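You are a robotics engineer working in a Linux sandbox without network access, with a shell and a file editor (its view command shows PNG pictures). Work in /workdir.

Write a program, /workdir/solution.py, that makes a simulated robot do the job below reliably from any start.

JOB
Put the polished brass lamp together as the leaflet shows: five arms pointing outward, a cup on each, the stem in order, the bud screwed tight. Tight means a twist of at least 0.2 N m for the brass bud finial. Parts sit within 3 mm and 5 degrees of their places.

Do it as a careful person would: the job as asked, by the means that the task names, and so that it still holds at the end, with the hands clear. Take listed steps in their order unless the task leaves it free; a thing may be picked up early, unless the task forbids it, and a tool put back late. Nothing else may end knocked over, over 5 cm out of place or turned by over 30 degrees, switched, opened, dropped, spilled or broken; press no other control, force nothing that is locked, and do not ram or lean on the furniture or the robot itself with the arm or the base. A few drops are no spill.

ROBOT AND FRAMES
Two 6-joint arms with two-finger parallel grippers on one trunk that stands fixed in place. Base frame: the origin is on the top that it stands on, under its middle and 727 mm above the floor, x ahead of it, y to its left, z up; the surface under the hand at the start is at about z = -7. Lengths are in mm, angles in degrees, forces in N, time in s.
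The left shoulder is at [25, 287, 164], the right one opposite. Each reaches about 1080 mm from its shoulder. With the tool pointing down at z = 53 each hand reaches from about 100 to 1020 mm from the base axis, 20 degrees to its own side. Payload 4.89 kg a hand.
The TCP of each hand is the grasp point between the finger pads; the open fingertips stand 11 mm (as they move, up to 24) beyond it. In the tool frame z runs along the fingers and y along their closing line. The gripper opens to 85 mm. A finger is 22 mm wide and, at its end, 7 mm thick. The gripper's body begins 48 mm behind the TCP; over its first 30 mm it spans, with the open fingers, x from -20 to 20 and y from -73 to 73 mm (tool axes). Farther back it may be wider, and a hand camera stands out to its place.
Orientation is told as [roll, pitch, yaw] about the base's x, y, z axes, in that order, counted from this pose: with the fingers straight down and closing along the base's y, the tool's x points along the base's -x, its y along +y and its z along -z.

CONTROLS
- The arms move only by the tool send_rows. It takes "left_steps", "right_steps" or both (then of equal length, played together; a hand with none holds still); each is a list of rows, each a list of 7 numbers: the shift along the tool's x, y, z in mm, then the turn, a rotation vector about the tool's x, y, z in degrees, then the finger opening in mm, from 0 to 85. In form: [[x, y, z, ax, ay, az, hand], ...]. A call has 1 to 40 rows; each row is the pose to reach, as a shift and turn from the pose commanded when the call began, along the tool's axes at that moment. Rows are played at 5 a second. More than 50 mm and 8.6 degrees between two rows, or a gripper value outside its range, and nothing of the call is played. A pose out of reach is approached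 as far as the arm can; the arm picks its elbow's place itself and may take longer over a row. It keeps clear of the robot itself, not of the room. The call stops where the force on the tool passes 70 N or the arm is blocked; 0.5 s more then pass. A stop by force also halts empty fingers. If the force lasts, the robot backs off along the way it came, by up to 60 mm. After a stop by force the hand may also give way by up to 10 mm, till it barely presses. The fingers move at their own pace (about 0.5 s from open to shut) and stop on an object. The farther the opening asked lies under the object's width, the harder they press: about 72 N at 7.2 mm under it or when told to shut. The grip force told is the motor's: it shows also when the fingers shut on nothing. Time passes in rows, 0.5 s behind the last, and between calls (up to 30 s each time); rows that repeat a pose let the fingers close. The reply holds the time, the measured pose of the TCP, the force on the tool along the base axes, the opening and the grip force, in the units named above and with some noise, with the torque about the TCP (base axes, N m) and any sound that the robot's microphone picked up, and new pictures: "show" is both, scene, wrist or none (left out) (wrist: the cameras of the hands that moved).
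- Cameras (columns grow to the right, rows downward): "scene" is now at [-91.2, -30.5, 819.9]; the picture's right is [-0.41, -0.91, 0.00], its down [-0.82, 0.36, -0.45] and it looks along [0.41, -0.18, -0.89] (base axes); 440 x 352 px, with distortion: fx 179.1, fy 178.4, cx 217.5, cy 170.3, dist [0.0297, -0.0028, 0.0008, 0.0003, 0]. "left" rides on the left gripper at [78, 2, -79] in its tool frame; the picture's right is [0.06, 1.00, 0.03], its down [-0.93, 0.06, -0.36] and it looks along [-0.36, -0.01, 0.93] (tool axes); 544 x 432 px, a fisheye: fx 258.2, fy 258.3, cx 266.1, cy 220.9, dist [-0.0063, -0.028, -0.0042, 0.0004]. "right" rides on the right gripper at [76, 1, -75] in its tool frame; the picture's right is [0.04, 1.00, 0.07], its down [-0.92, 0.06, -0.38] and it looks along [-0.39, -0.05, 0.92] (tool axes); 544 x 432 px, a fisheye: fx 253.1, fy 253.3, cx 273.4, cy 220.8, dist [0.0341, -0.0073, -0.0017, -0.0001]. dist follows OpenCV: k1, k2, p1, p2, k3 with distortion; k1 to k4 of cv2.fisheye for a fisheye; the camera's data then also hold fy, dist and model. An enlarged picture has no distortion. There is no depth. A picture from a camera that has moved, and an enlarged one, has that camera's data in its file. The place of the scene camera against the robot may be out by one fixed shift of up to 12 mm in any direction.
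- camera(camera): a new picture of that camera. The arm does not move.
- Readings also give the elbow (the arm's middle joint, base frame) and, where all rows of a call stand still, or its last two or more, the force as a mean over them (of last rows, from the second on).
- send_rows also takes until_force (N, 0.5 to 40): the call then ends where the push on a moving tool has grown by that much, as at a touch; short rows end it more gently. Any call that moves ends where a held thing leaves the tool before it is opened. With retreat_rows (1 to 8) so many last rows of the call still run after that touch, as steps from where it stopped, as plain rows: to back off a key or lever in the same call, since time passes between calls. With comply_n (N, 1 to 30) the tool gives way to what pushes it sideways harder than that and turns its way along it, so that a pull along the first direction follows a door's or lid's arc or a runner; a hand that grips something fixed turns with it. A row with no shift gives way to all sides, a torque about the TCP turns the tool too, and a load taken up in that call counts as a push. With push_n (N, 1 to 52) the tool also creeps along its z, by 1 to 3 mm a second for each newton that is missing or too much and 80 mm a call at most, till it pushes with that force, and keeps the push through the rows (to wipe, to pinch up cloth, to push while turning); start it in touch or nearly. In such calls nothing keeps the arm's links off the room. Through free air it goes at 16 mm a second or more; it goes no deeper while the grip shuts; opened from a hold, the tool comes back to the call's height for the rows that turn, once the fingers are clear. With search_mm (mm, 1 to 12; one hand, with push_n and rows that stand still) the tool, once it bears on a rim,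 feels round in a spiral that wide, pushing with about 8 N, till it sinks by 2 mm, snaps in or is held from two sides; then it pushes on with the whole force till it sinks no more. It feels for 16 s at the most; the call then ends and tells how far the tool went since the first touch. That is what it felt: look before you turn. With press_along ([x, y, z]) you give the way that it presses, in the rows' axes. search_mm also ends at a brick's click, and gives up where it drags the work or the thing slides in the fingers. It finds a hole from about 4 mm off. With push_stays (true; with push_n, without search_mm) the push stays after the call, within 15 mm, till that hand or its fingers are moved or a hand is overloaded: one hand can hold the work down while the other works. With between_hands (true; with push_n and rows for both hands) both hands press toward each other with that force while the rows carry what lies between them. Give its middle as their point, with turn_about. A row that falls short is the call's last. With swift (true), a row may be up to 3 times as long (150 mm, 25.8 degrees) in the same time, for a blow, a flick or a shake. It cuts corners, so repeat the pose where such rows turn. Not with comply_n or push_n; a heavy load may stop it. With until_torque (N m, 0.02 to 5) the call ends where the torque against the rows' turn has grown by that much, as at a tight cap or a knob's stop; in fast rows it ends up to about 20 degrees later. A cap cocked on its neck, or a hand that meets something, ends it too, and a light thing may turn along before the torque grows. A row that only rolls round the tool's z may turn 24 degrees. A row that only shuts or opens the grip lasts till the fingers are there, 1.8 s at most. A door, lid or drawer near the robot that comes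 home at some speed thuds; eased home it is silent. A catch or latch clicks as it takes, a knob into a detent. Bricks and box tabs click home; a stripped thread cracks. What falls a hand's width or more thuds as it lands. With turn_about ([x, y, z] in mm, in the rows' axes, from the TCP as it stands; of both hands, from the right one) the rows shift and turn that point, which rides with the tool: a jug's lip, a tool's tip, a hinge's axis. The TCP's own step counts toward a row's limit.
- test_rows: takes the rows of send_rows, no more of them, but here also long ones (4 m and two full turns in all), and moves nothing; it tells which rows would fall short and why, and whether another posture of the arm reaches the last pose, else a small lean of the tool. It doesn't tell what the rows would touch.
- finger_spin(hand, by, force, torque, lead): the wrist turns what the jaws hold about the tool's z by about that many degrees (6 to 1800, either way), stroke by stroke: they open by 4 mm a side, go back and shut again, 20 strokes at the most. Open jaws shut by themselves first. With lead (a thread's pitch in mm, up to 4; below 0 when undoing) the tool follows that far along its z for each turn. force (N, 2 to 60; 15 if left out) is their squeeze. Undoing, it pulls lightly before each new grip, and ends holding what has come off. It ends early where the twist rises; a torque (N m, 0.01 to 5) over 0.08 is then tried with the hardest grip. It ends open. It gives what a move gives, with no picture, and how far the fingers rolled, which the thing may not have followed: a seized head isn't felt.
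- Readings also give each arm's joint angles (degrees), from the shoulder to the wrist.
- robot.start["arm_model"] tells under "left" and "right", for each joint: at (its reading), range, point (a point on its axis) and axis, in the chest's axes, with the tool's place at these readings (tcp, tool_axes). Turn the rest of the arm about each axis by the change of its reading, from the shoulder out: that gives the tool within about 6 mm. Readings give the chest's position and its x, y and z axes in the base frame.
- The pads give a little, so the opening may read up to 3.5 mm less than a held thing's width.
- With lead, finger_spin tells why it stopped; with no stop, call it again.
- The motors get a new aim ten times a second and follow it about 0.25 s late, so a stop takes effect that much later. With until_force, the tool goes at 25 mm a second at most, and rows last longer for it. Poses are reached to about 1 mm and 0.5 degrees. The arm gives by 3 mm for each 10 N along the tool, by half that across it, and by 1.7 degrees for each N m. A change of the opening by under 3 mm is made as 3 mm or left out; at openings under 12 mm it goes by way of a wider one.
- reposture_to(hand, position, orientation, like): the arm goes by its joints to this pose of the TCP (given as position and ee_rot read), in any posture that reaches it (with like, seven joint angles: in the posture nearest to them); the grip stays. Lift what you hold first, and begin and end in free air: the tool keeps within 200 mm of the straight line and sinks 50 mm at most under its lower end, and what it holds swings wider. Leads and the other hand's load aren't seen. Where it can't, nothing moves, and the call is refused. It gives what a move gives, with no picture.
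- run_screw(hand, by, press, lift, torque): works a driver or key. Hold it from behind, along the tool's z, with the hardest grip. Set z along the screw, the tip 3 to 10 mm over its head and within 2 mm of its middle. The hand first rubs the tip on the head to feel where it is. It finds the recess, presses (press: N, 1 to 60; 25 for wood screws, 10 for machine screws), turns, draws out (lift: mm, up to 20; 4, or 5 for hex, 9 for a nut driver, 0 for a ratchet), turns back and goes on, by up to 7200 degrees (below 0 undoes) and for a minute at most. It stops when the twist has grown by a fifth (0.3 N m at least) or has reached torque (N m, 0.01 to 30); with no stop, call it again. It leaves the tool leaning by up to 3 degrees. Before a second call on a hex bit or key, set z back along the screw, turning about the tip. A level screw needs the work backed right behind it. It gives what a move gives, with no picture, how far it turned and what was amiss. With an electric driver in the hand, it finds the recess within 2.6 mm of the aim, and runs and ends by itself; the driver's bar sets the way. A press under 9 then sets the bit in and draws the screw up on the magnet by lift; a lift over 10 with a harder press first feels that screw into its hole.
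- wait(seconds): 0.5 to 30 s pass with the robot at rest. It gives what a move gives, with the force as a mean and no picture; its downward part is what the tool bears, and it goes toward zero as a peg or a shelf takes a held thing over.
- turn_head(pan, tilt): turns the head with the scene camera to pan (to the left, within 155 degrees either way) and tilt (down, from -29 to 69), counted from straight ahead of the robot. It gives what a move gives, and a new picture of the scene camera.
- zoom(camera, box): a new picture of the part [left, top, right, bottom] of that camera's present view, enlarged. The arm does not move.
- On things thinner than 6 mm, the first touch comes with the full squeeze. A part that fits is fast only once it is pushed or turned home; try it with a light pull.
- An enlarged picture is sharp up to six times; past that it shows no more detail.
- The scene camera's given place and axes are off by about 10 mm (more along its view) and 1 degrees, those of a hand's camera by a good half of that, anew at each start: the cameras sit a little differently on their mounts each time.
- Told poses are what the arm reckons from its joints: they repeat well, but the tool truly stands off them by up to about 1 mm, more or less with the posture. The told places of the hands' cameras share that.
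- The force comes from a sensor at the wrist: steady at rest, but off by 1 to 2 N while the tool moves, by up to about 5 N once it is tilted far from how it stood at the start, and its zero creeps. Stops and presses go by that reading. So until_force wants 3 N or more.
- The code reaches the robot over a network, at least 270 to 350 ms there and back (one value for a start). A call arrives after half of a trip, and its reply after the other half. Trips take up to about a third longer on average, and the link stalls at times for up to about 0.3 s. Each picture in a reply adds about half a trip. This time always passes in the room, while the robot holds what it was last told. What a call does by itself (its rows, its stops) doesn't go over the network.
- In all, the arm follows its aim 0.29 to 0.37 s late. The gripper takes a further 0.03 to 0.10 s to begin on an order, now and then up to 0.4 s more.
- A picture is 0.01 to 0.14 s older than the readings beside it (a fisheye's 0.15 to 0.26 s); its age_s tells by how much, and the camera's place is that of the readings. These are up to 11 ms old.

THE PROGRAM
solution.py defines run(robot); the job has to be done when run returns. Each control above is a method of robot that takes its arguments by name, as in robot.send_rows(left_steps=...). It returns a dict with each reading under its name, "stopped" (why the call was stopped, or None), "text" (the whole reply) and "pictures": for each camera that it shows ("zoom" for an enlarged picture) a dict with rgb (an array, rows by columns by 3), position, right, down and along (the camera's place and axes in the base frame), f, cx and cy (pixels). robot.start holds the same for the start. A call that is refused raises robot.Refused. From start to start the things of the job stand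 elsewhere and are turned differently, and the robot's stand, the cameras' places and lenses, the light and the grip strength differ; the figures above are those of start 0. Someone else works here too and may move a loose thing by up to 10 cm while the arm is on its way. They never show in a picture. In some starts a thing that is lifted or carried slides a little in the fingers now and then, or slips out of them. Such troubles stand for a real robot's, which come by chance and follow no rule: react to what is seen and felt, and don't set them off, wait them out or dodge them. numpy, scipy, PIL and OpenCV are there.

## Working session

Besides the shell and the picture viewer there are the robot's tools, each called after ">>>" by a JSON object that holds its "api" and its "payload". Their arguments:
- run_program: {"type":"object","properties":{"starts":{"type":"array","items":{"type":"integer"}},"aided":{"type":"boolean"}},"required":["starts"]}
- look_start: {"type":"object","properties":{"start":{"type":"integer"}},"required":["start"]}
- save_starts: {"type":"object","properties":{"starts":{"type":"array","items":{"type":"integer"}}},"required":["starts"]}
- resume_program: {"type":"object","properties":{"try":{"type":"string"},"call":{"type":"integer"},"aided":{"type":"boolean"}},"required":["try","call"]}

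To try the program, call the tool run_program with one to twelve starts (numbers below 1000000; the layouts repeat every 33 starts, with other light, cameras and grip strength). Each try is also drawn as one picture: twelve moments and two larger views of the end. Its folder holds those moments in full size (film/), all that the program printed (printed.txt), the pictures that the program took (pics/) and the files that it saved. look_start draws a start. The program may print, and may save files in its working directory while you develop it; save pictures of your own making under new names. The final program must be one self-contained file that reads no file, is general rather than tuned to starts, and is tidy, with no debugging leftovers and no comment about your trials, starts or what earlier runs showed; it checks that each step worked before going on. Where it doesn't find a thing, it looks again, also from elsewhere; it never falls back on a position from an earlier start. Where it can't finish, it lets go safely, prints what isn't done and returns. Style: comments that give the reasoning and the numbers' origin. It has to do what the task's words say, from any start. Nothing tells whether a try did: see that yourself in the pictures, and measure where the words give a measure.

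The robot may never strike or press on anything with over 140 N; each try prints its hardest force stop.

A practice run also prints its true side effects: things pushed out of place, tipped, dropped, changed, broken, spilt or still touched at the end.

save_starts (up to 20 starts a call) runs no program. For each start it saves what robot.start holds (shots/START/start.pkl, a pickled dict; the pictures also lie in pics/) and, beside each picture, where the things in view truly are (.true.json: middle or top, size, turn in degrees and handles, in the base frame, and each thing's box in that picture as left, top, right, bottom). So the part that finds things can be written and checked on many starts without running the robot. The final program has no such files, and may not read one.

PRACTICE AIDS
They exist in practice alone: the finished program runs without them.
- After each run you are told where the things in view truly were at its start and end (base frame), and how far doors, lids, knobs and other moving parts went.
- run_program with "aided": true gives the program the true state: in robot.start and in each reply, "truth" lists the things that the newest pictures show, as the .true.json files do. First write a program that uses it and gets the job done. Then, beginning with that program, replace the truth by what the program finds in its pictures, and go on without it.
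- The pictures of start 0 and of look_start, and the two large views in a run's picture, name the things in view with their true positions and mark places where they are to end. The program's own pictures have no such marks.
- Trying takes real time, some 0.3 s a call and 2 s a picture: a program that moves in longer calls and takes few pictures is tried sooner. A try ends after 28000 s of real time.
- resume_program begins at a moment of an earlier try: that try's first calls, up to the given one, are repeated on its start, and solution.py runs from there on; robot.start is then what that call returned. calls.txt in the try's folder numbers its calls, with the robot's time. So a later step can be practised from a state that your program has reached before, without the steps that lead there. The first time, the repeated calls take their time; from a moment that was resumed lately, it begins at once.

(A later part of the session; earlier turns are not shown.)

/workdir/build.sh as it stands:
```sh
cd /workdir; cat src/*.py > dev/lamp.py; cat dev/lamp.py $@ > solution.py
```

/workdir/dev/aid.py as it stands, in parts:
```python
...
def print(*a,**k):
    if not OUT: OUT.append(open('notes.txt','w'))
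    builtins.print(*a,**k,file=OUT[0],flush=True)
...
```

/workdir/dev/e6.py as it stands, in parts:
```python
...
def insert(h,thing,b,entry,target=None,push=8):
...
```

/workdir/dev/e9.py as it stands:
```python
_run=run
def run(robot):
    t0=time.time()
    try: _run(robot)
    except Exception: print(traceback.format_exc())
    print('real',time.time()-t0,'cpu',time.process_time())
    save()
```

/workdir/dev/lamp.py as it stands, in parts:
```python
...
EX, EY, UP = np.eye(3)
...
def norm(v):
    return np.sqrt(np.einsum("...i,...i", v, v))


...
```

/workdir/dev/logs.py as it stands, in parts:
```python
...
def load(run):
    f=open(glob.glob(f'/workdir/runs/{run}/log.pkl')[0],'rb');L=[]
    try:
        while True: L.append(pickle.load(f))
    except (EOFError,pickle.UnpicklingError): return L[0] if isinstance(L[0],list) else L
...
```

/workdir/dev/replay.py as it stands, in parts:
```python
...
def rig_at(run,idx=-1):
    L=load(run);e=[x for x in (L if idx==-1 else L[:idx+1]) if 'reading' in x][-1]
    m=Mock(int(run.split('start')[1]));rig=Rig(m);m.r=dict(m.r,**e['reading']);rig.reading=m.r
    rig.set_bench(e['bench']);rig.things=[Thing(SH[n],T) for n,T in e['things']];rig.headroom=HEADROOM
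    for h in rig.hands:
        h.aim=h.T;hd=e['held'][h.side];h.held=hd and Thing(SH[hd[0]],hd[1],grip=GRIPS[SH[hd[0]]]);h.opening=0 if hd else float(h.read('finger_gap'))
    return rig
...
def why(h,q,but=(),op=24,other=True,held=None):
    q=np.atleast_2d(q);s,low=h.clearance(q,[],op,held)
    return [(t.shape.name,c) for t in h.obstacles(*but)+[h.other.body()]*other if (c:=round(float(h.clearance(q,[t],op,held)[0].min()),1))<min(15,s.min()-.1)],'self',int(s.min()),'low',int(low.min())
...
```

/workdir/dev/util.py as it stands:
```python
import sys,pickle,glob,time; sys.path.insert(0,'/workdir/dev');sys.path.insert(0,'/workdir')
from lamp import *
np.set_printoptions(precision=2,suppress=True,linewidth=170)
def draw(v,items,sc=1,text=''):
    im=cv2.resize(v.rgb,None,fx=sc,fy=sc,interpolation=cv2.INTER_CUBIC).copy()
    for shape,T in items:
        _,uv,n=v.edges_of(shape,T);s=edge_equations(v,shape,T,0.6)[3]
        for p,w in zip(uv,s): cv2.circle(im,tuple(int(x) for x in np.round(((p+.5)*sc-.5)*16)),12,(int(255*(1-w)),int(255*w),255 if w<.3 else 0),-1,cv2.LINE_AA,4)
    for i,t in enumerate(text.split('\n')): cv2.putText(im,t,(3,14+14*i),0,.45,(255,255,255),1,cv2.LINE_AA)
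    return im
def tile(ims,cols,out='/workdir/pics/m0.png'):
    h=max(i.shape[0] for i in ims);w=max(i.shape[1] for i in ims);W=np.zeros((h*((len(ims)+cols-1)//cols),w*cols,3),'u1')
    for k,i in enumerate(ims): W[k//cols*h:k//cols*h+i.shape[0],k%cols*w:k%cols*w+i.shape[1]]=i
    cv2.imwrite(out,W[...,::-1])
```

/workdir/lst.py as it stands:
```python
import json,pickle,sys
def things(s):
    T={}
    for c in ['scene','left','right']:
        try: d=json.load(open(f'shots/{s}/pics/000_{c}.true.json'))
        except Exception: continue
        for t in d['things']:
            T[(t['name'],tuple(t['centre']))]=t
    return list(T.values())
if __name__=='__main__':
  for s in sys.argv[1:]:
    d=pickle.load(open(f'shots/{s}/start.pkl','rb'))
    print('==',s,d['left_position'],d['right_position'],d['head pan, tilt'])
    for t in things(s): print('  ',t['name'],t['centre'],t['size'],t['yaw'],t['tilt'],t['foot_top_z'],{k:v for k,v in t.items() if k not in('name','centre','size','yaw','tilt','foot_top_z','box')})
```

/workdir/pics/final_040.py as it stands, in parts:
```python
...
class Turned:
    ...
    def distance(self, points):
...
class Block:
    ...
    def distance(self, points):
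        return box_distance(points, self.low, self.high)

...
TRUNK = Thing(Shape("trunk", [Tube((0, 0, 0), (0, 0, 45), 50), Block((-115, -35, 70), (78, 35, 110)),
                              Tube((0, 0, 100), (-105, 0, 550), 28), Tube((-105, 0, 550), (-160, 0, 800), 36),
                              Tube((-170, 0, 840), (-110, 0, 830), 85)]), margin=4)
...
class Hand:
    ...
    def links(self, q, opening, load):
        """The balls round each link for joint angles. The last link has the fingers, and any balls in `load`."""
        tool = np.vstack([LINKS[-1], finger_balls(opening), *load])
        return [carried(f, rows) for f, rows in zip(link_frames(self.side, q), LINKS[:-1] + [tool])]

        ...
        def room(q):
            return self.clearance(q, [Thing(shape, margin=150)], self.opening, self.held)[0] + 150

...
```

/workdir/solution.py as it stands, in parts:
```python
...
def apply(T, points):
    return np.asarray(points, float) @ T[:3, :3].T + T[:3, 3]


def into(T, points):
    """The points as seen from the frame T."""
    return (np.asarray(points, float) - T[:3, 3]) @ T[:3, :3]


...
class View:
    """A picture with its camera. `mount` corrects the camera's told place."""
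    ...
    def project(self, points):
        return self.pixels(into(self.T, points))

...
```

```bash
cd /workdir && sh build.sh dev/aid.py dev/e9.py && cp pics/final_040.py solution.py && cat > dev/t45.py <<'E'
import sys,json;sys.path.insert(0,'dev')
from replay import *
np.set_printoptions(precision=1,suppress=True,linewidth=170)
rig=rig_at('042_start3316',50);B=rig.bench
out=[]
for n in (101,102,103):
    p=json.load(open(f'runs/043_start3316/pics/{n}_scene.json'));im=cv2.imread(f'runs/043_start3316/pics/{n}_scene.png');p['rgb']=im[...,::-1]
    v=View(p);k=2;im=cv2.resize(im,None,fx=k,fy=k,interpolation=cv2.INTER_CUBIC)
    def line(a,b,c):
        P=apply(B,np.linspace(a,b,200));P=P[into(v.T,P)[:,2]>80];uv=v.project(P)*k
        for u in uv[np.all(abs(uv)<3000,1)]: cv2.circle(im,tuple(u.astype(int).tolist()),1,c,-1)
    line((100,-1400,755),(100,545,755),(0,255,0));line((400,-1400,755),(400,545,755),(255,255,0));line((400,-1400,590),(400,545,590),(0,0,255))
    line((400,545,0),(400,545,1500),(255,0,0));line((400,-1400,0),(400,-1400,1500),(255,0,0));line((400,-1400,-9),(400,545,-9),(255,0,255))
    out.append(im)
cv2.imwrite('pics/m0.png',np.hstack(out[:2]));cv2.imwrite('pics/m1.png',out[2])
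E
python3 dev/t45.py; sed -n 56,64p runs/042_start3316/notes.txt | cut -c1-220; python3 dev/t44.py | tail -22
```

```text
    the left forearm leant on something, up to 5 N
52 200s pick side=right part=arm T=[232.4 69.8 67.9 t153.1 h102.6] out=[0.00 0.00 75.00] cost=304 pitch=-24
53 209s again best=arm [234.0 59.5 39.0 t3.9 h102.2] moved=[-0.28 -0.06 -0.00] share=0.694 in_view=0.989
54 217s gripped gap=12 F=[0.30 -0.20 0.50] off=[-0.16 0.04 0.05]
55 244s side best=arm [341.3 -63.6 146.8 t0.2 h-12.3] moved=[0.10 -0.28 -0.43] turn=[-0.13 0.04 -0.05] share=0.717 n=157
56 244s held best=arm [341.2 -63.6 147.2 t0.2 h-12.1] moved=[-0.02 0.10 -0.01] turn=[-0.18 0.06 -0.23] share=0.545 gap=[12.00]
57 244s lamp best=foot [312.3 -57.1 3.9 t0.0 h-12.4] moved=[0.10 -0.12 -0.01] share=0.765 n=349
58 252s peck height=0.676 entry=17 offset=[0.00 0.00 0.00] F=[-2.20 -0.10 10.20] at=[-0.36 -0.34]
59 260s placed best=arm [341.4 -63.9 103.0 t2.6 h-12.5] moved=[-0.26 -0.46 0.34] share=0.776 n=190
    [331.3  53.  342.3] ([], 'self', 60, 'low', 314) [60.]
    [320.2  90.4 388.9] ([], 'self', 60, 'low', 354) [60.]
    [317.2 119.6 445.1] ([('walls', 13.1)], 'self', 60, 'low', 397) [60.]
    [317.6 137.7 508.9] ([], 'self', 17, 'low', 461) [17.3]
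    [317.6 137.7 508.9] ([], 'self', 17, 'low', 461) [17.3]
    [304.  144.7 517.5] ([], 'self', 27, 'low', 469) [27.7]
    [289.8 150.6 526.1] ([('walls', 14.1)], 'self', 39, 'low', 479) [39.9]
    [275.  155.3 535. ] ([('walls', 14.7)], 'self', 53, 'low', 489) [53.9]
    [259.8 158.9 544.1] ([], 'self', 60, 'low', 500) [60.]
    [244.1 161.5 553.6] ([], 'self', 60, 'low', 500) [60.]
    [228.1 163.2 563.5] ([], 'self', 60, 'low', 499) [60.]
    [228.1 163.2 563.5] ([], 'self', 60, 'low', 499) [60.]
    [229.  165.2 563.7] ([], 'self', 60, 'low', 498) [60.]
    [230.6 165.7 565.1] ([], 'self', 60, 'low', 496) [60.]
    [232.9 165.  567.8] ([], 'self', 60, 'low', 494) [60.]
    [236.  163.5 571.9] ([], 'self', 60, 'low', 492) [60.]
    [239.8 161.3 577.5] ([], 'self', 60, 'low', 489) [60.]
    [244.4 158.8 584.6] ([], 'self', 60, 'low', 486) [60.]
right [[ 17.4 -17.2 135.  123.   66.  -77.1]
 [ 28.6 -13.6 125.2  94.1  79.2 -17.8]
 [ 51.7   2.1 103.8  69.3 105.7  54.8]
 [ 63.3  21.   93.9  93.2 106.4 144. ]]
```

View /workdir/pics/m0.png

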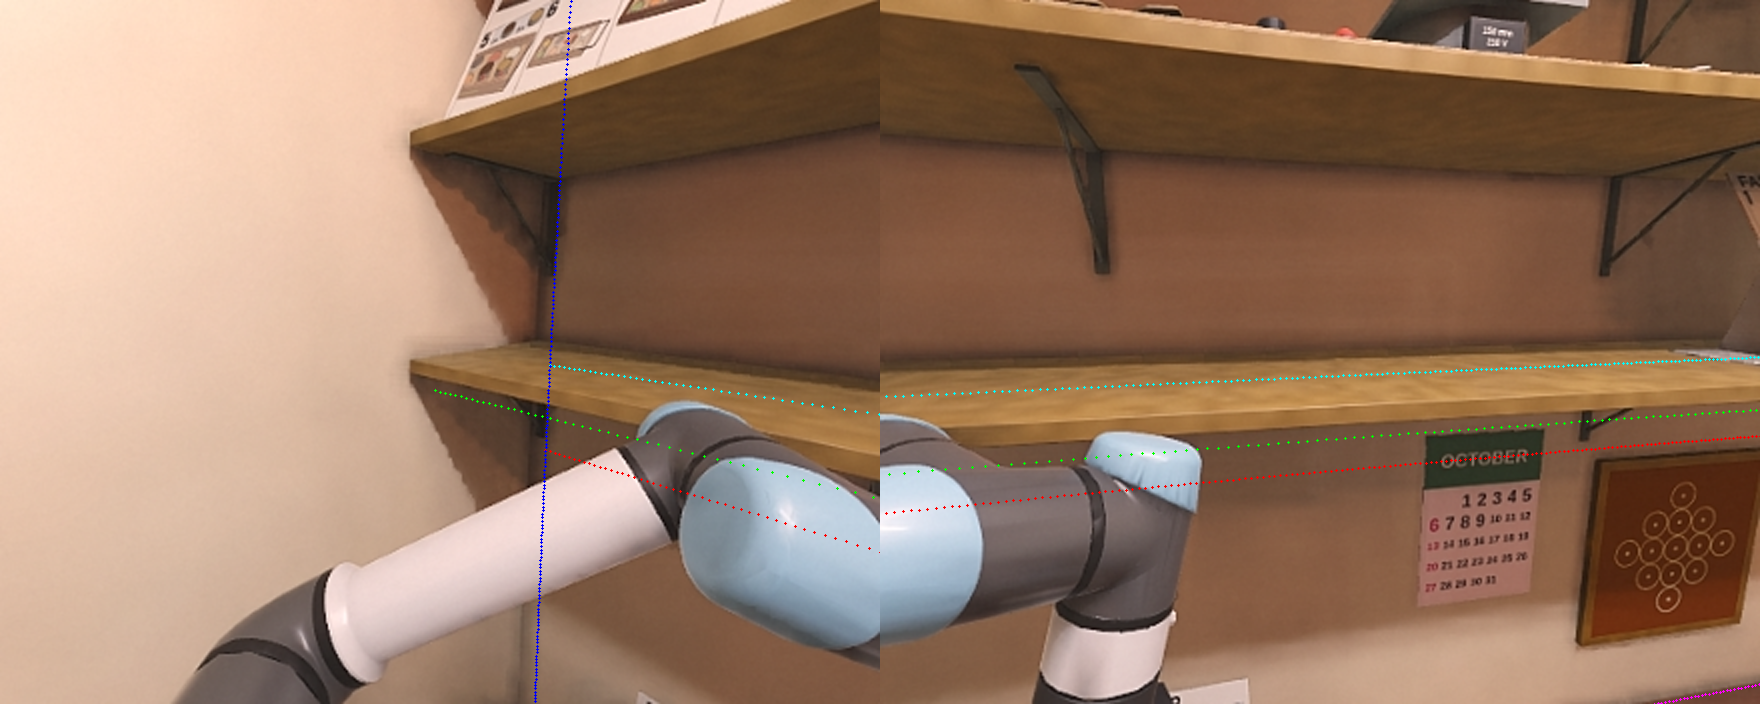

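```bash
cd /workdir && cat > solution.py <<'E'
import cv2, numpy as np
def run(robot):
    s=robot.start
    for k in s:
        if k not in ("pictures","arm_model"): print(k,s[k])
    T=[robot.turn_head(pan=p,tilt=t)["pictures"]["scene"]["rgb"] for p,t in ((110,35),(70,35),(20,35))]
    cv2.imwrite("room.png",np.hstack(T)[...,::-1])
E
```

```text
(no output)
```

>>> {"api": "resume_program", "payload": {"try": "042_start3316", "call": 74}}

```text
start 3316: the program ran to its end; ended at 206 s after 3 calls; force stops 0; side effects: none; picture: runs/044_start3316/film.png
truly, at the start (base frame, mm): branch lamp foot middle [312.0, -58.0, 137.0], turned -66.0 degrees; brass lamp arm middle [171.0, 86.0, 41.0], turned 102.0 degrees; brass lamp arm middle [226.0, 98.0, 41.0], turned 102.0 degrees; brass lamp arm middle [280.0, 110.0, 41.0], turned 102.0 degrees; brass lamp arm middle [335.0, 122.0, 41.0], turned 102.0 degrees; brass lamp arm middle [390.0, 134.0, 41.0], turned 102.0 degrees; small oil cup middle [80.0, 218.0, 10.0], turned 171.0 degrees; small oil cup middle [204.0, 211.0, 17.0], turned 118.0 degrees; small oil cup middle [374.0, 303.0, 17.0], turned -131.0 degrees; small oil cup middle [287.0, 276.0, 17.0], turned -149.0 degrees; small oil cup middle [460.0, -230.0, 17.0], turned -9.0 degrees; brass bell piece middle [251.0, -380.0, 17.0], turned -152.0 degrees; brass ball piece middle [322.0, 204.0, 18.0], turned 34.0 degrees; brass column middle [329.0, -436.0, 30.0], turned 117.0 degrees; large oil bowl middle [364.0, -502.0, 21.0], turned -167.0 degrees; brass collar middle [343.0, -235.0, 12.0], turned 135.0 degrees
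truly, at the end (base frame, mm): branch lamp foot middle [312.0, -58.0, 137.0], turned -66.0 degrees; brass lamp arm middle [171.0, 86.0, 41.0], turned 102.0 degrees; brass lamp arm middle [226.0, 98.0, 41.0], turned 102.0 degrees; brass lamp arm middle [319.0, -127.0, 105.0], turned -84.0 degrees; brass lamp arm middle [335.0, 122.0, 41.0], turned 102.0 degrees; brass lamp arm middle [390.0, 134.0, 41.0], turned 102.0 degrees; small oil cup middle [80.0, 218.0, 10.0], turned 171.0 degrees; small oil cup middle [204.0, 211.0, 17.0], turned 118.0 degrees; small oil cup middle [374.0, 303.0, 17.0], turned -131.0 degrees; small oil cup middle [287.0, 276.0, 17.0], turned -149.0 degrees; small oil cup middle [460.0, -230.0, 17.0], turned -9.0 degrees; brass ball piece middle [322.0, 204.0, 18.0], turned 34.0 degrees; brass collar middle [343.0, -235.0, 12.0], turned 135.0 degrees; brass bud finial middle [207.0, -95.0, 18.0], turned -149.0 degrees; brass lamp board middle [329.0, -115.0, 16.0], turned -78.0 degrees; brass lamp leaflet middle [528.0, 268.0, 127.0], turned -78.0 degrees
stopped stopped in row 10 (left hand): the arm was blocked; the commanded pose is now the measured one
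text time: 198.3
left_position: [180.7, 153.9, 517.5]
left_ee_rot: [-5.9, 16.5, -58.3]
left_ft_force: [0.8, -0.9, 0.7]
left_wrist_torque: [0.12, 0.09, -0.04]
left_finger_gap: 85.2
left_finger_force: 0.0
left_joint angles: [38.3, -13.5, 0.0, 72.6, 41.6, 90.0, -19.2]
left_elbow: [-22.0, 476.2, 577.2]
right_position: [315.9, -96.3, 176.2]
right_ee_rot: [0.1, -24.6, 95.5]
right_ft_force: [-0.6, 0.1, -1.1]
right_wrist_torque: [0.03, -0.09, -0.02]
right_finger_gap: 20.8
right_finger_force: 0.1
right_joint angles: [17.4, -17.2, 0.0, 135.0, 123.0, 66.0, -77.1]
right_elbow: [-62.1, -450.9, 570.0]
left joints allow a turn about the tool's z of: [150.0, -190.0]
the left forearm leant on something, up to 19 N
chest position: [-0.1, 0.3, 163.9]
chest axes: [[1.0, 0.0, 0.0001], [0.0, 1.0, 0.0], [-0.0001, 0.0, 1.0]]
head pan, tilt: [-12.5, 65.4]
stops so far: 1
stopped in row 10 (left hand): the arm was blocked; the commanded pose is now the measured one
time 198.3
left_position [180.7, 153.9, 517.5]
left_ee_rot [-5.9, 16.5, -58.3]
left_ft_force [0.8, -0.9, 0.7]
left_wrist_torque [0.12, 0.09, -0.04]
left_finger_gap 85.2
left_finger_force 0.0
left_joint angles [38.3, -13.5, 0.0, 72.6, 41.6, 90.0, -19.2]
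left_elbow [-22.0, 476.2, 577.2]
right_position [315.9, -96.3, 176.2]
right_ee_rot [0.1, -24.6, 95.5]
right_ft_force [-0.6, 0.1, -1.1]
right_wrist_torque [0.03, -0.09, -0.02]
right_finger_gap 20.8
right_finger_force 0.1
right_joint angles [17.4, -17.2, 0.0, 135.0, 123.0, 66.0, -77.1]
right_elbow [-62.1, -450.9, 570.0]
left joints allow a turn about the tool's z of [150.0, -190.0]
the left forearm leant on something, up to 19 N 
chest position [-0.1, 0.3, 163.9]
chest axes [[1.0, 0.0, 0.0001], [0.0, 1.0, 0.0], [-0.0001, 0.0, 1.0]]
head pan, tilt [-12.5, 65.4]
stops so far 1
stopped in row 10 (left hand) the arm was blocked; the commanded pose is now the measured one
```

```bash
cd /workdir && cp pics/final_040.py solution.py && cat > dev/t46.py <<'E'
import sys,json;sys.path.insert(0,'dev')
from replay import *
np.set_printoptions(precision=1,suppress=True,linewidth=170)
rig=rig_at('042_start3316',50);B=rig.bench;l=rig.hands[0]
q=np.array([38.3,-13.5,72.6,41.6,90,-19.2])
print(why(l,q,op=85))
for i,L in enumerate(l.links(q,85,[])[:4]):
    print(i);print(np.c_[into(B,L[:,:3]),L[:,3],rig.room[3].distance(L[:,:3])-L[:,3]+20,TRUNK.distance(L[:,:3])-L[:,3]])
E
python3 dev/t46.py; ls runs/044_start3316/pics
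```

```text
([('walls', 11.9)], 'self', 60, 'low', 489)
0
[[-148.4  349.6  145.2   80.   115.4  302.8]
 [-148.4  349.6  175.2   80.   115.4  307.2]
 [-201.1  306.7  170.2   80.   158.3  253.8]
 [-253.   264.3  160.2   80.   200.7  200.3]]
1
[[-258.2  269.1  189.4   86.   189.9  199.7]
 [-261.9  273.6  213.7   86.   185.4  203.3]
 [-271.6  282.3  267.2   58.   204.7  237.7]
 [-278.3  290.6  311.9   58.   196.4  244.3]
 [-285.1  299.   356.6   58.   188.   250.9]
 [-291.9  307.3  401.3   58.   179.7  257.6]
 [-298.7  315.6  446.1   58.   171.4  264.2]
 [-305.5  323.9  490.8   58.   163.1  267.5]
 [-297.4  350.4  555.    91.   103.6  258. ]
 [-328.4  325.1  555.    91.   128.9  226.1]]
2
[[-222.7  417.   573.4   84.    44.   352.8]
 [-206.4  397.1  588.9   84.    63.9  341.7]
 [-178.6  375.5  609.4   72.    97.5  346.6]
 [-143.6  332.7  642.5   72.   140.3  317.7]
 [-108.7  289.9  675.5   72.   151.3  296.1]
 [ -73.8  247.1  708.6   72.   107.9  282.8]
 [ -38.9  204.3  741.7   72.    67.5  278.7]
 [  -3.9  161.4  774.8   72.    31.9  283.9]
 [ -45.   127.9  774.8   52.    93.   253.2]
 [ -76.   102.7  774.8   52.   124.   215.4]]
3
[[-114.4   95.9  780.8   52.   162.4  176.7]
 [ -90.3   66.4  768.7   52.   138.3  191.6]
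 [ -66.2   36.8  756.7   52.   114.2  210.3]]
101_scene.json
101_scene.png
102_scene.json
102_scene.png
103_scene.json
103_scene.png
```

View /workdir/runs/044_start3316/room.png

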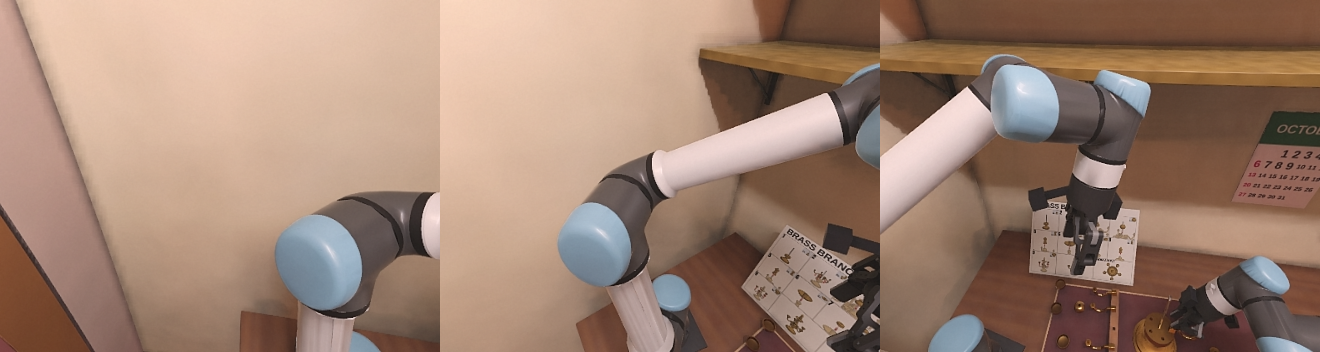

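```bash
cd /workdir && cat > dev/t47.py <<'E'
import sys,json;sys.path.insert(0,'dev')
from replay import *
from scipy.optimize import least_squares
np.set_printoptions(precision=1,suppress=True,linewidth=170)
rig=rig_at('042_start3316',50);B=rig.bench
def view(run,n):
    p=json.load(open(f'runs/{run}/pics/{n}_scene.json'));p['rgb']=cv2.imread(f'runs/{run}/pics/{n}_scene.png')[...,::-1];return View(p)
def hit(v,uv,ax,val,g):
    f=lambda x:v.project(apply(B,np.insert(x,ax,val)))-np.array(uv)
    return np.insert(least_squares(f,np.delete(g,ax)).x,ax,val)
v=view('043_start3316',101)
print('front top corner',hit(v,(205.3,180),1,545,(100,545,780)),'front bottom',hit(v,(205.3,186),1,545,(100,545,780)),'back',hit(v,(272,171.3),1,545,(400,545,780)))
print('upper shelf',hit(v,(205.3,65),1,545,(100,545,1080)),hit(v,(205.3,72),1,545,(100,545,1080)))
v=view('044_start3316',102)
print('front top corner',hit(v,(699-440,49),1,545,(100,545,780)),hit(v,(700-440,57),1,545,(100,545,780)))
v=view('043_start3316',102)
for u,vt,vb,vk in ((1300,410,428,355),(1700,386,402,350)):
    bk=hit(v,((u-880)/2,vk/2),0,400,(400,0,780));print('back',bk,'front',hit(v,((u-880)/2,vt/2),2,bk[2],(100,0,780)))
print('bracket',hit(v,((1103-880)/2,272/2),0,400,(400,0,980)),hit(v,((1097-880)/2,152/2),0,400,(400,0,1080)),hit(v,((1584-880)/2,440/2),0,400,(400,-500,680)))
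E
python3 dev/t47.py
```

```text
front top corner [ 51.4 545.  805.5] front bottom [ 51.4 545.  789. ] back [375.9 545.  799.9]
upper shelf [  51.8  545.  1093.7] [  51.8  545.  1077.6]
front top corner [ 43.  545.  793.7] [ 49.1 545.  777.1]
back [ 400.  -211.   792.7] front [  82.1 -136.7  792.7]
back [  400.  -1003.1   775. ] front [ 148.6 -682.7  775. ]
bracket [400.   78.3 922.3] [ 400.    74.3 1082.4] [ 400.  -766.3  610. ]
```

```bash
cd /workdir && grep -n "part=bud" runs/042_start3316/notes.txt | head -1; awk '/part=bud/{f=1} f' runs/042_start3316/notes.txt | cut -c1-230 | head -60; cat dev/ed.py dev/mm.sh; cat dev/e14.py dev/e15.py dev/e16.py dev/e9.py
```

```text
140:133 711s pick side=right part=bud T=[201.1 -85.9 33.6 t146.7 h-59.1] out=[-29.62 49.41 87.79] cost=223 pitch=-55
133 711s pick side=right part=bud T=[201.1 -85.9 33.6 t146.7 h-59.1] out=[-29.62 49.41 87.79] cost=223 pitch=-55
134 717s again best=bud [222.7 -120.9 17.9 t88.4 h38.0] moved=[0.72 0.34 0.02] share=0.749 in_view=1
135 726s gripped gap=29.6 F=[0.80 0.10 0.20] off=[0.25 0.07 -0.14]
Trouble: the bud cannot be put there as it is held.
136 738s held best=bud [311.2 -55.8 309.6 t0.4 h117.7] moved=[-0.16 0.12 1.64] turn=[0.26 -0.43 -0.37] share=0.788 gap=[29.60]
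137 738s lamp best=foot [312.5 -56.9 4.0 t0.0 h-12.3] moved=[0.38 0.26 0.01] share=0.733 n=62
138 745s peck height=0.713 entry=5.8 offset=[0.00 0.00 0.00] F=[-2.50 0.20 16.20] at=[0.08 -0.16]
   STOP finger_spin the twist at the wrist rose to the torque asked for
139 759s spin sunk=-0.3 off=[0.00 -0.10] rolled=0 gap=[44.00]
   STOP finger_spin the grip shut on nothing
140 778s spin sunk=5.2 off=[5.70 -8.20] rolled=-8 gap=[0.00]
Trouble: the bud did not screw home.
   STOP send_rows stopped in row 8 (right hand): the held thing left the tool; the commanded pose is now the measured one
Trouble: the bud slipped out of the fingers.
141 790s whole spot=[361.78 -117.05 11.91]
142 796s whole spot=[227.31 -64.91 11.91]
143 804s whole spot=[303.20 -130.03 11.91]
144 807s whole spot=[272.90 6.65 11.91]
145 810s whole spot=[303.29 54.36 11.91]
146 813s whole spot=[342.34 63.02 11.91]
147 816s whole spot=[264.24 45.70 11.91]
148 819s whole spot=[383.51 -30.28 11.91]
149 822s whole spot=[225.19 37.04 11.91]
150 825s whole spot=[294.63 93.41 11.91]
151 828s whole spot=[381.40 71.67 11.91]
152 832s whole spot=[236.06 80.42 11.91]
153 836s whole spot=[186.14 28.39 11.91]
154 839s whole spot=[353.21 106.40 11.91]
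155 843s whole spot=[461.52 -197.36 11.91]
156 846s whole spot=[49.36 -186.31 11.91]
Trouble: no loose bud can be found.
157 856s whole spot=[374.67 -360.01 11.91]
158 860s whole spot=[238.27 162.86 11.91]
159 863s whole spot=[446.42 -36.82 11.91]
160 867s whole spot=[350.72 -529.21 11.91]
161 870s whole spot=[190.47 8.86 11.91]
162 873s whole spot=[565.51 -481.59 11.91]
163 876s whole spot=[294.63 93.41 11.91]
164 879s whole spot=[303.29 54.36 11.91]
165 882s whole spot=[314.25 282.13 11.91]
166 886s whole spot=[255.58 84.75 11.91]
167 889s whole spot=[56.09 245.38 11.91]
168 889s glint score=0.0285 busy=0.0441 yellow=0.462
169 889s recognise place=[-138.02 135.66 8.91] best=collar [-152.2 131.6 10.8 t90.2 h167.2] share=0.389 proof=-8.14 rival=0 in_view=1 propped=False
170 889s glint score=0.0267 busy=0.0435 yellow=0.454
171 889s recognise place=[-137.40 105.81 8.91] best=ball [-123.3 83.7 4.8 t51.1 h172.7] share=0.339 proof=-7.83 rival=0 in_view=1 propped=False
172 900s whole spot=[361.87 67.35 11.91]
173 902s whole spot=[279.53 253.95 11.91]
174 906s whole spot=[216.53 76.10 11.91]
175 909s whole spot=[353.21 106.40 11.91]
176 913s whole spot=[353.30 290.79 11.91]
Trouble: no loose bud can be found.
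177 920s whole spot=[374.67 -360.01 11.91]
178 922s whole spot=[238.27 162.86 11.91]
179 926s whole spot=[461.62 -12.97 11.91]
180 930s whole spot=[565.51 -481.59 11.91]
181 934s whole spot=[309.92 301.66 11.91]
Trouble: no loose bud can be found.
182 940s whole spot=[374.67 -360.01 11.91]
183 944s whole spot=[238.27 162.86 11.91]
def sub(f,a,b):
    f='/workdir/src/'+{'0':'00_head','1':'10_shapes','2':'20_vision','3':'30_body','4':'40_rig','5':'50_find','6':'60_work','7':'70_lamp'}[str(f)]+'.py'
    s=open(f).read(); assert s.count(a)==1,(f,a,s.count(a)); open(f,'w').write(s.replace(a,b))
def between(f,a,b,new):
    """replace from the start of a up to (not including) b"""
    f='/workdir/src/'+{'0':'00_head','1':'10_shapes','2':'20_vision','3':'30_body','4':'40_rig','5':'50_find','6':'60_work','7':'70_lamp'}[str(f)]+'.py'
    s=open(f).read(); assert s.count(a)==1,(f,a,s.count(a)); i=s.index(a); j=s.index(b,i+1) if b else len(s); open(f,'w').write(s[:i]+new+s[j:])
export OMP_NUM_THREADS=1 OPENBLAS_NUM_THREADS=1; cd /workdir; v=$1; shift
echo $@ | tr ' ' '\n' | xargs -P2 -I{} timeout 250 python3 dev/m3.py $v {} 2>&1 | cut -c1-700
# stress: drop things on purpose while lifting
_co=close_on;RNG=[];DROPS=collections.Counter()
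def close_on(hand,part,tool,load):
    if not RNG: RNG.append(np.random.default_rng(int(abs(sum(hand.rig.robot.start['left_position']))*10)))
    pegged=part.pegged;_co(hand,part,tool,load);r=RNG[0]
    if part.shape is FOOT or not WANT(part,pegged,r): return
    DROPS[part.shape]+=1;h=r.uniform(30,75 if pegged else 90)
    hand.feel(hand.straight(pose(h*unit((hand.way_out-hand.aim)[:3,3]))@hand.aim,5),15)
    lost,hand.held,hand.rig.lost_at=hand.held,None,hand.T[:3,3];hand.grip(lost.grip.opening)
    raise Trouble(f'DROPPED {lost.shape.name} from {h:.0f}')
def WANT(part,pegged,r): return pegged and DROPS[BRANCH]<5 and r.random()<0.75
Lamp.build=lambda s:([s.persist(j) for j in (partial(survey,s.rig,24),s.give_room,s.clear_round)],[s.persist(partial(s.put_on,k),BRANCH) for k in range(5)])
CAP[0]=2200
def WANT(part,pegged,r): return part.shape is not BRANCH and DROPS[part.shape]<(4 if part.shape is CUP else 1) and r.random()<0.8
CAP[0]=3000
_run=run
def run(robot):
    t0=time.time()
    try: _run(robot)
    except Exception: print(traceback.format_exc())
    print('real',time.time()-t0,'cpu',time.process_time())
    save()
```

```bash
cd /workdir && cp -r src pics/src_042 && cat dev/aid.py && cat > dev/t48.py <<'E'
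import sys,glob;sys.path.insert(0,'dev')
from logs import *
np.set_printoptions(precision=2,suppress=True,linewidth=170)
off=[];sh=collections.defaultdict(list)
for d in sorted(glob.glob('runs/03[6-9]*/log.pkl')+glob.glob('runs/04*/log.pkl')):
    L=load(d.split('/')[1])
    for e in L:
        if e['tag']=='placed': sh[e['best'][0]].append(e['share'])
    for e in L:
        if e['tag']=='peck' and 'held' in e:
            h=[x for x in e['held'].values() if x and x[0]=='bud']
            if h: off.append(norm(apply(h[0][1],[0*UP,64*UP])[:,:2]).max());break
print(np.sort(off))
for k,v in sh.items(): print(k,len(v),np.percentile(v,[0,2,10,50,90]))
E
python3 dev/t48.py
```

```text
# ---- development only
import pickle,time,traceback
np.set_printoptions(precision=2,suppress=True,linewidth=170)
import builtins
OUT=[]
def print(*a,**k):
    if not OUT: OUT.append(open('notes.txt','w'))
    builtins.print(*a,**k,file=OUT[0],flush=True)
LOG=[];LOGF=[];RIG=[None]
KIND={'branch lamp foot':FOOT,'brass lamp arm':BRANCH,'small oil cup':CUP,'brass bell piece':BELL,'brass ball piece':BALL,'brass column':COLUMN,'large oil bowl':BOWL,'brass collar':COLLAR,'brass bud finial':BUD}
def from_truth(rig,truth):
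    if isinstance(truth,dict): truth=truth['things']
    C=np.array([a['centre'] for a in truth if 'arm' in a['name']]);d=C[-1]-C[0]
    z0=[t for t in truth if 'foot' in t['name']][0]['foot_top_z'][0]
    rig.set_bench(pose([*C.mean(0)[:2],z0],rot(heading(d)*UP)))
    for t in truth:
        s=KIND.get(t['name'])
        if s is None: continue
        R=rot((t['yaw']-18*(s is FOOT))*UP)
        if s is BRANCH: R=rig.bench[:3,:3]@rot(90*UP)@rot(t['tilt']*EY)
        rig.things.append(Thing(s,pose(t['centre'],R)@pose(-s.centre),0 if t['tilt']<6 else 15))
def brief(v):
    if isinstance(v,tuple): return ' '.join(map(brief,v))
    if isinstance(v,np.ndarray) and v.shape==(4,4): return '[%.1f %.1f %.1f t%.1f h%.1f]'%(*v[:3,3],angle(v[:3,2],UP),heading(v[:,0]))
    if isinstance(v,np.ndarray): return '['+' '.join('%.2f'%x for x in v.ravel())+']'
    if isinstance(v,(float,np.floating)): return '%.3g'%v
    return str(v)
def note(tag,view=None,**k):
    rig=RIG[0];e=dict(tag=tag,**k)
    if view is not None:
        e.update(pic={**view.picture,'rgb':cv2.imencode('.png',view.rgb)[1]},mount=inv(view.told)@view.T,bench=rig.bench,
          things=[(t.shape.name,t.T) for t in rig.things],reading={a:b for a,b in rig.reading.items() if a not in('pictures','text','arm_model')},truth=TRUTH[0],
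          held={h.side:h.held and (h.held.shape.name,h.held.T) for h in rig.hands})
    if not LOG: LOGF.append(open('log.pkl','wb'))
    pickle.dump(e,LOGF[0]);LOGF[0].flush();LOG.append(0);print(len(LOG)-1,'%.0fs'%rig.reading['time'],tag,' '.join(f'{a}={brief(b)}' for a,b in k.items()))
CAP=[3000];TRUTH=[None];_call=Rig.call;_init=Rig.__init__
def call(self,control,**a):
    if self.reading['time']>CAP[0]: raise RuntimeError('time cap')
    r=_call(self,control,**a)
    if r.get('pictures'): TRUTH[0]=r.get('truth')
    if r.get('stopped') and 'as much as was asked' not in r['stopped']: print('   STOP',control,r['stopped'][:150])
    for l in r.get('text','').split('\n'):
        if 'sound' in l or 'heard' in l or 'leant' in l: print('   ',l)
    return r
def init(self,robot): RIG[0]=self;_init(self,robot)
Rig.call=call;Rig.__init__=init
def save(): import resource;print('real rss',resource.getrusage(0).ru_maxrss//1024)
def say(h,tag=''):
    r=h.rig.reading
    print(tag,'t',r['time'],h.T[:3,3],h.read('ee_rot'),'F',h.read('ft_force'),'M',h.read('wrist_torque'),'gap',h.read('finger_gap'),h.read('finger_force'),'|',r['stopped'],[l for l in r['text'].split('\n') if not l.startswith(('left_','right_','chest','head','time','stopped'))])
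[]
arm 260 [0.51 0.58 0.63 0.73 0.79]
bell 52 [0.65 0.65 0.7  0.78 0.86]
ball 51 [0.72 0.73 0.79 0.84 0.88]
column 51 [0.68 0.7  0.72 0.81 0.87]
bowl 51 [0.62 0.65 0.7  0.79 0.82]
collar 51 [0.64 0.69 0.76 0.83 0.89]
cup 252 [0.12 0.65 0.75 0.85 0.9 ]
```

```bash
cd /workdir && sed -i "s/e\['tag'\]=='peck'/e['tag']=='lamp'/" dev/t48.py && python3 dev/t48.py | head -3
```

```text
[ 0.19  0.19  0.2   0.2   0.25  0.27  0.3   0.32  0.37  0.37  0.4   0.42  0.43  0.45  0.49  0.5   0.51  0.55  0.56  0.57  0.6   0.61  0.64  0.64  0.65  0.65  0.66  0.68
  0.69  0.69  0.72  0.74  0.75  0.79  0.82  0.85  0.86  0.9   0.91  0.92  0.95  1.02  1.04  1.09  1.15  1.15  1.38  1.47  2.21  3.04 27.05]
arm 260 [0.51 0.58 0.63 0.73 0.79]
```

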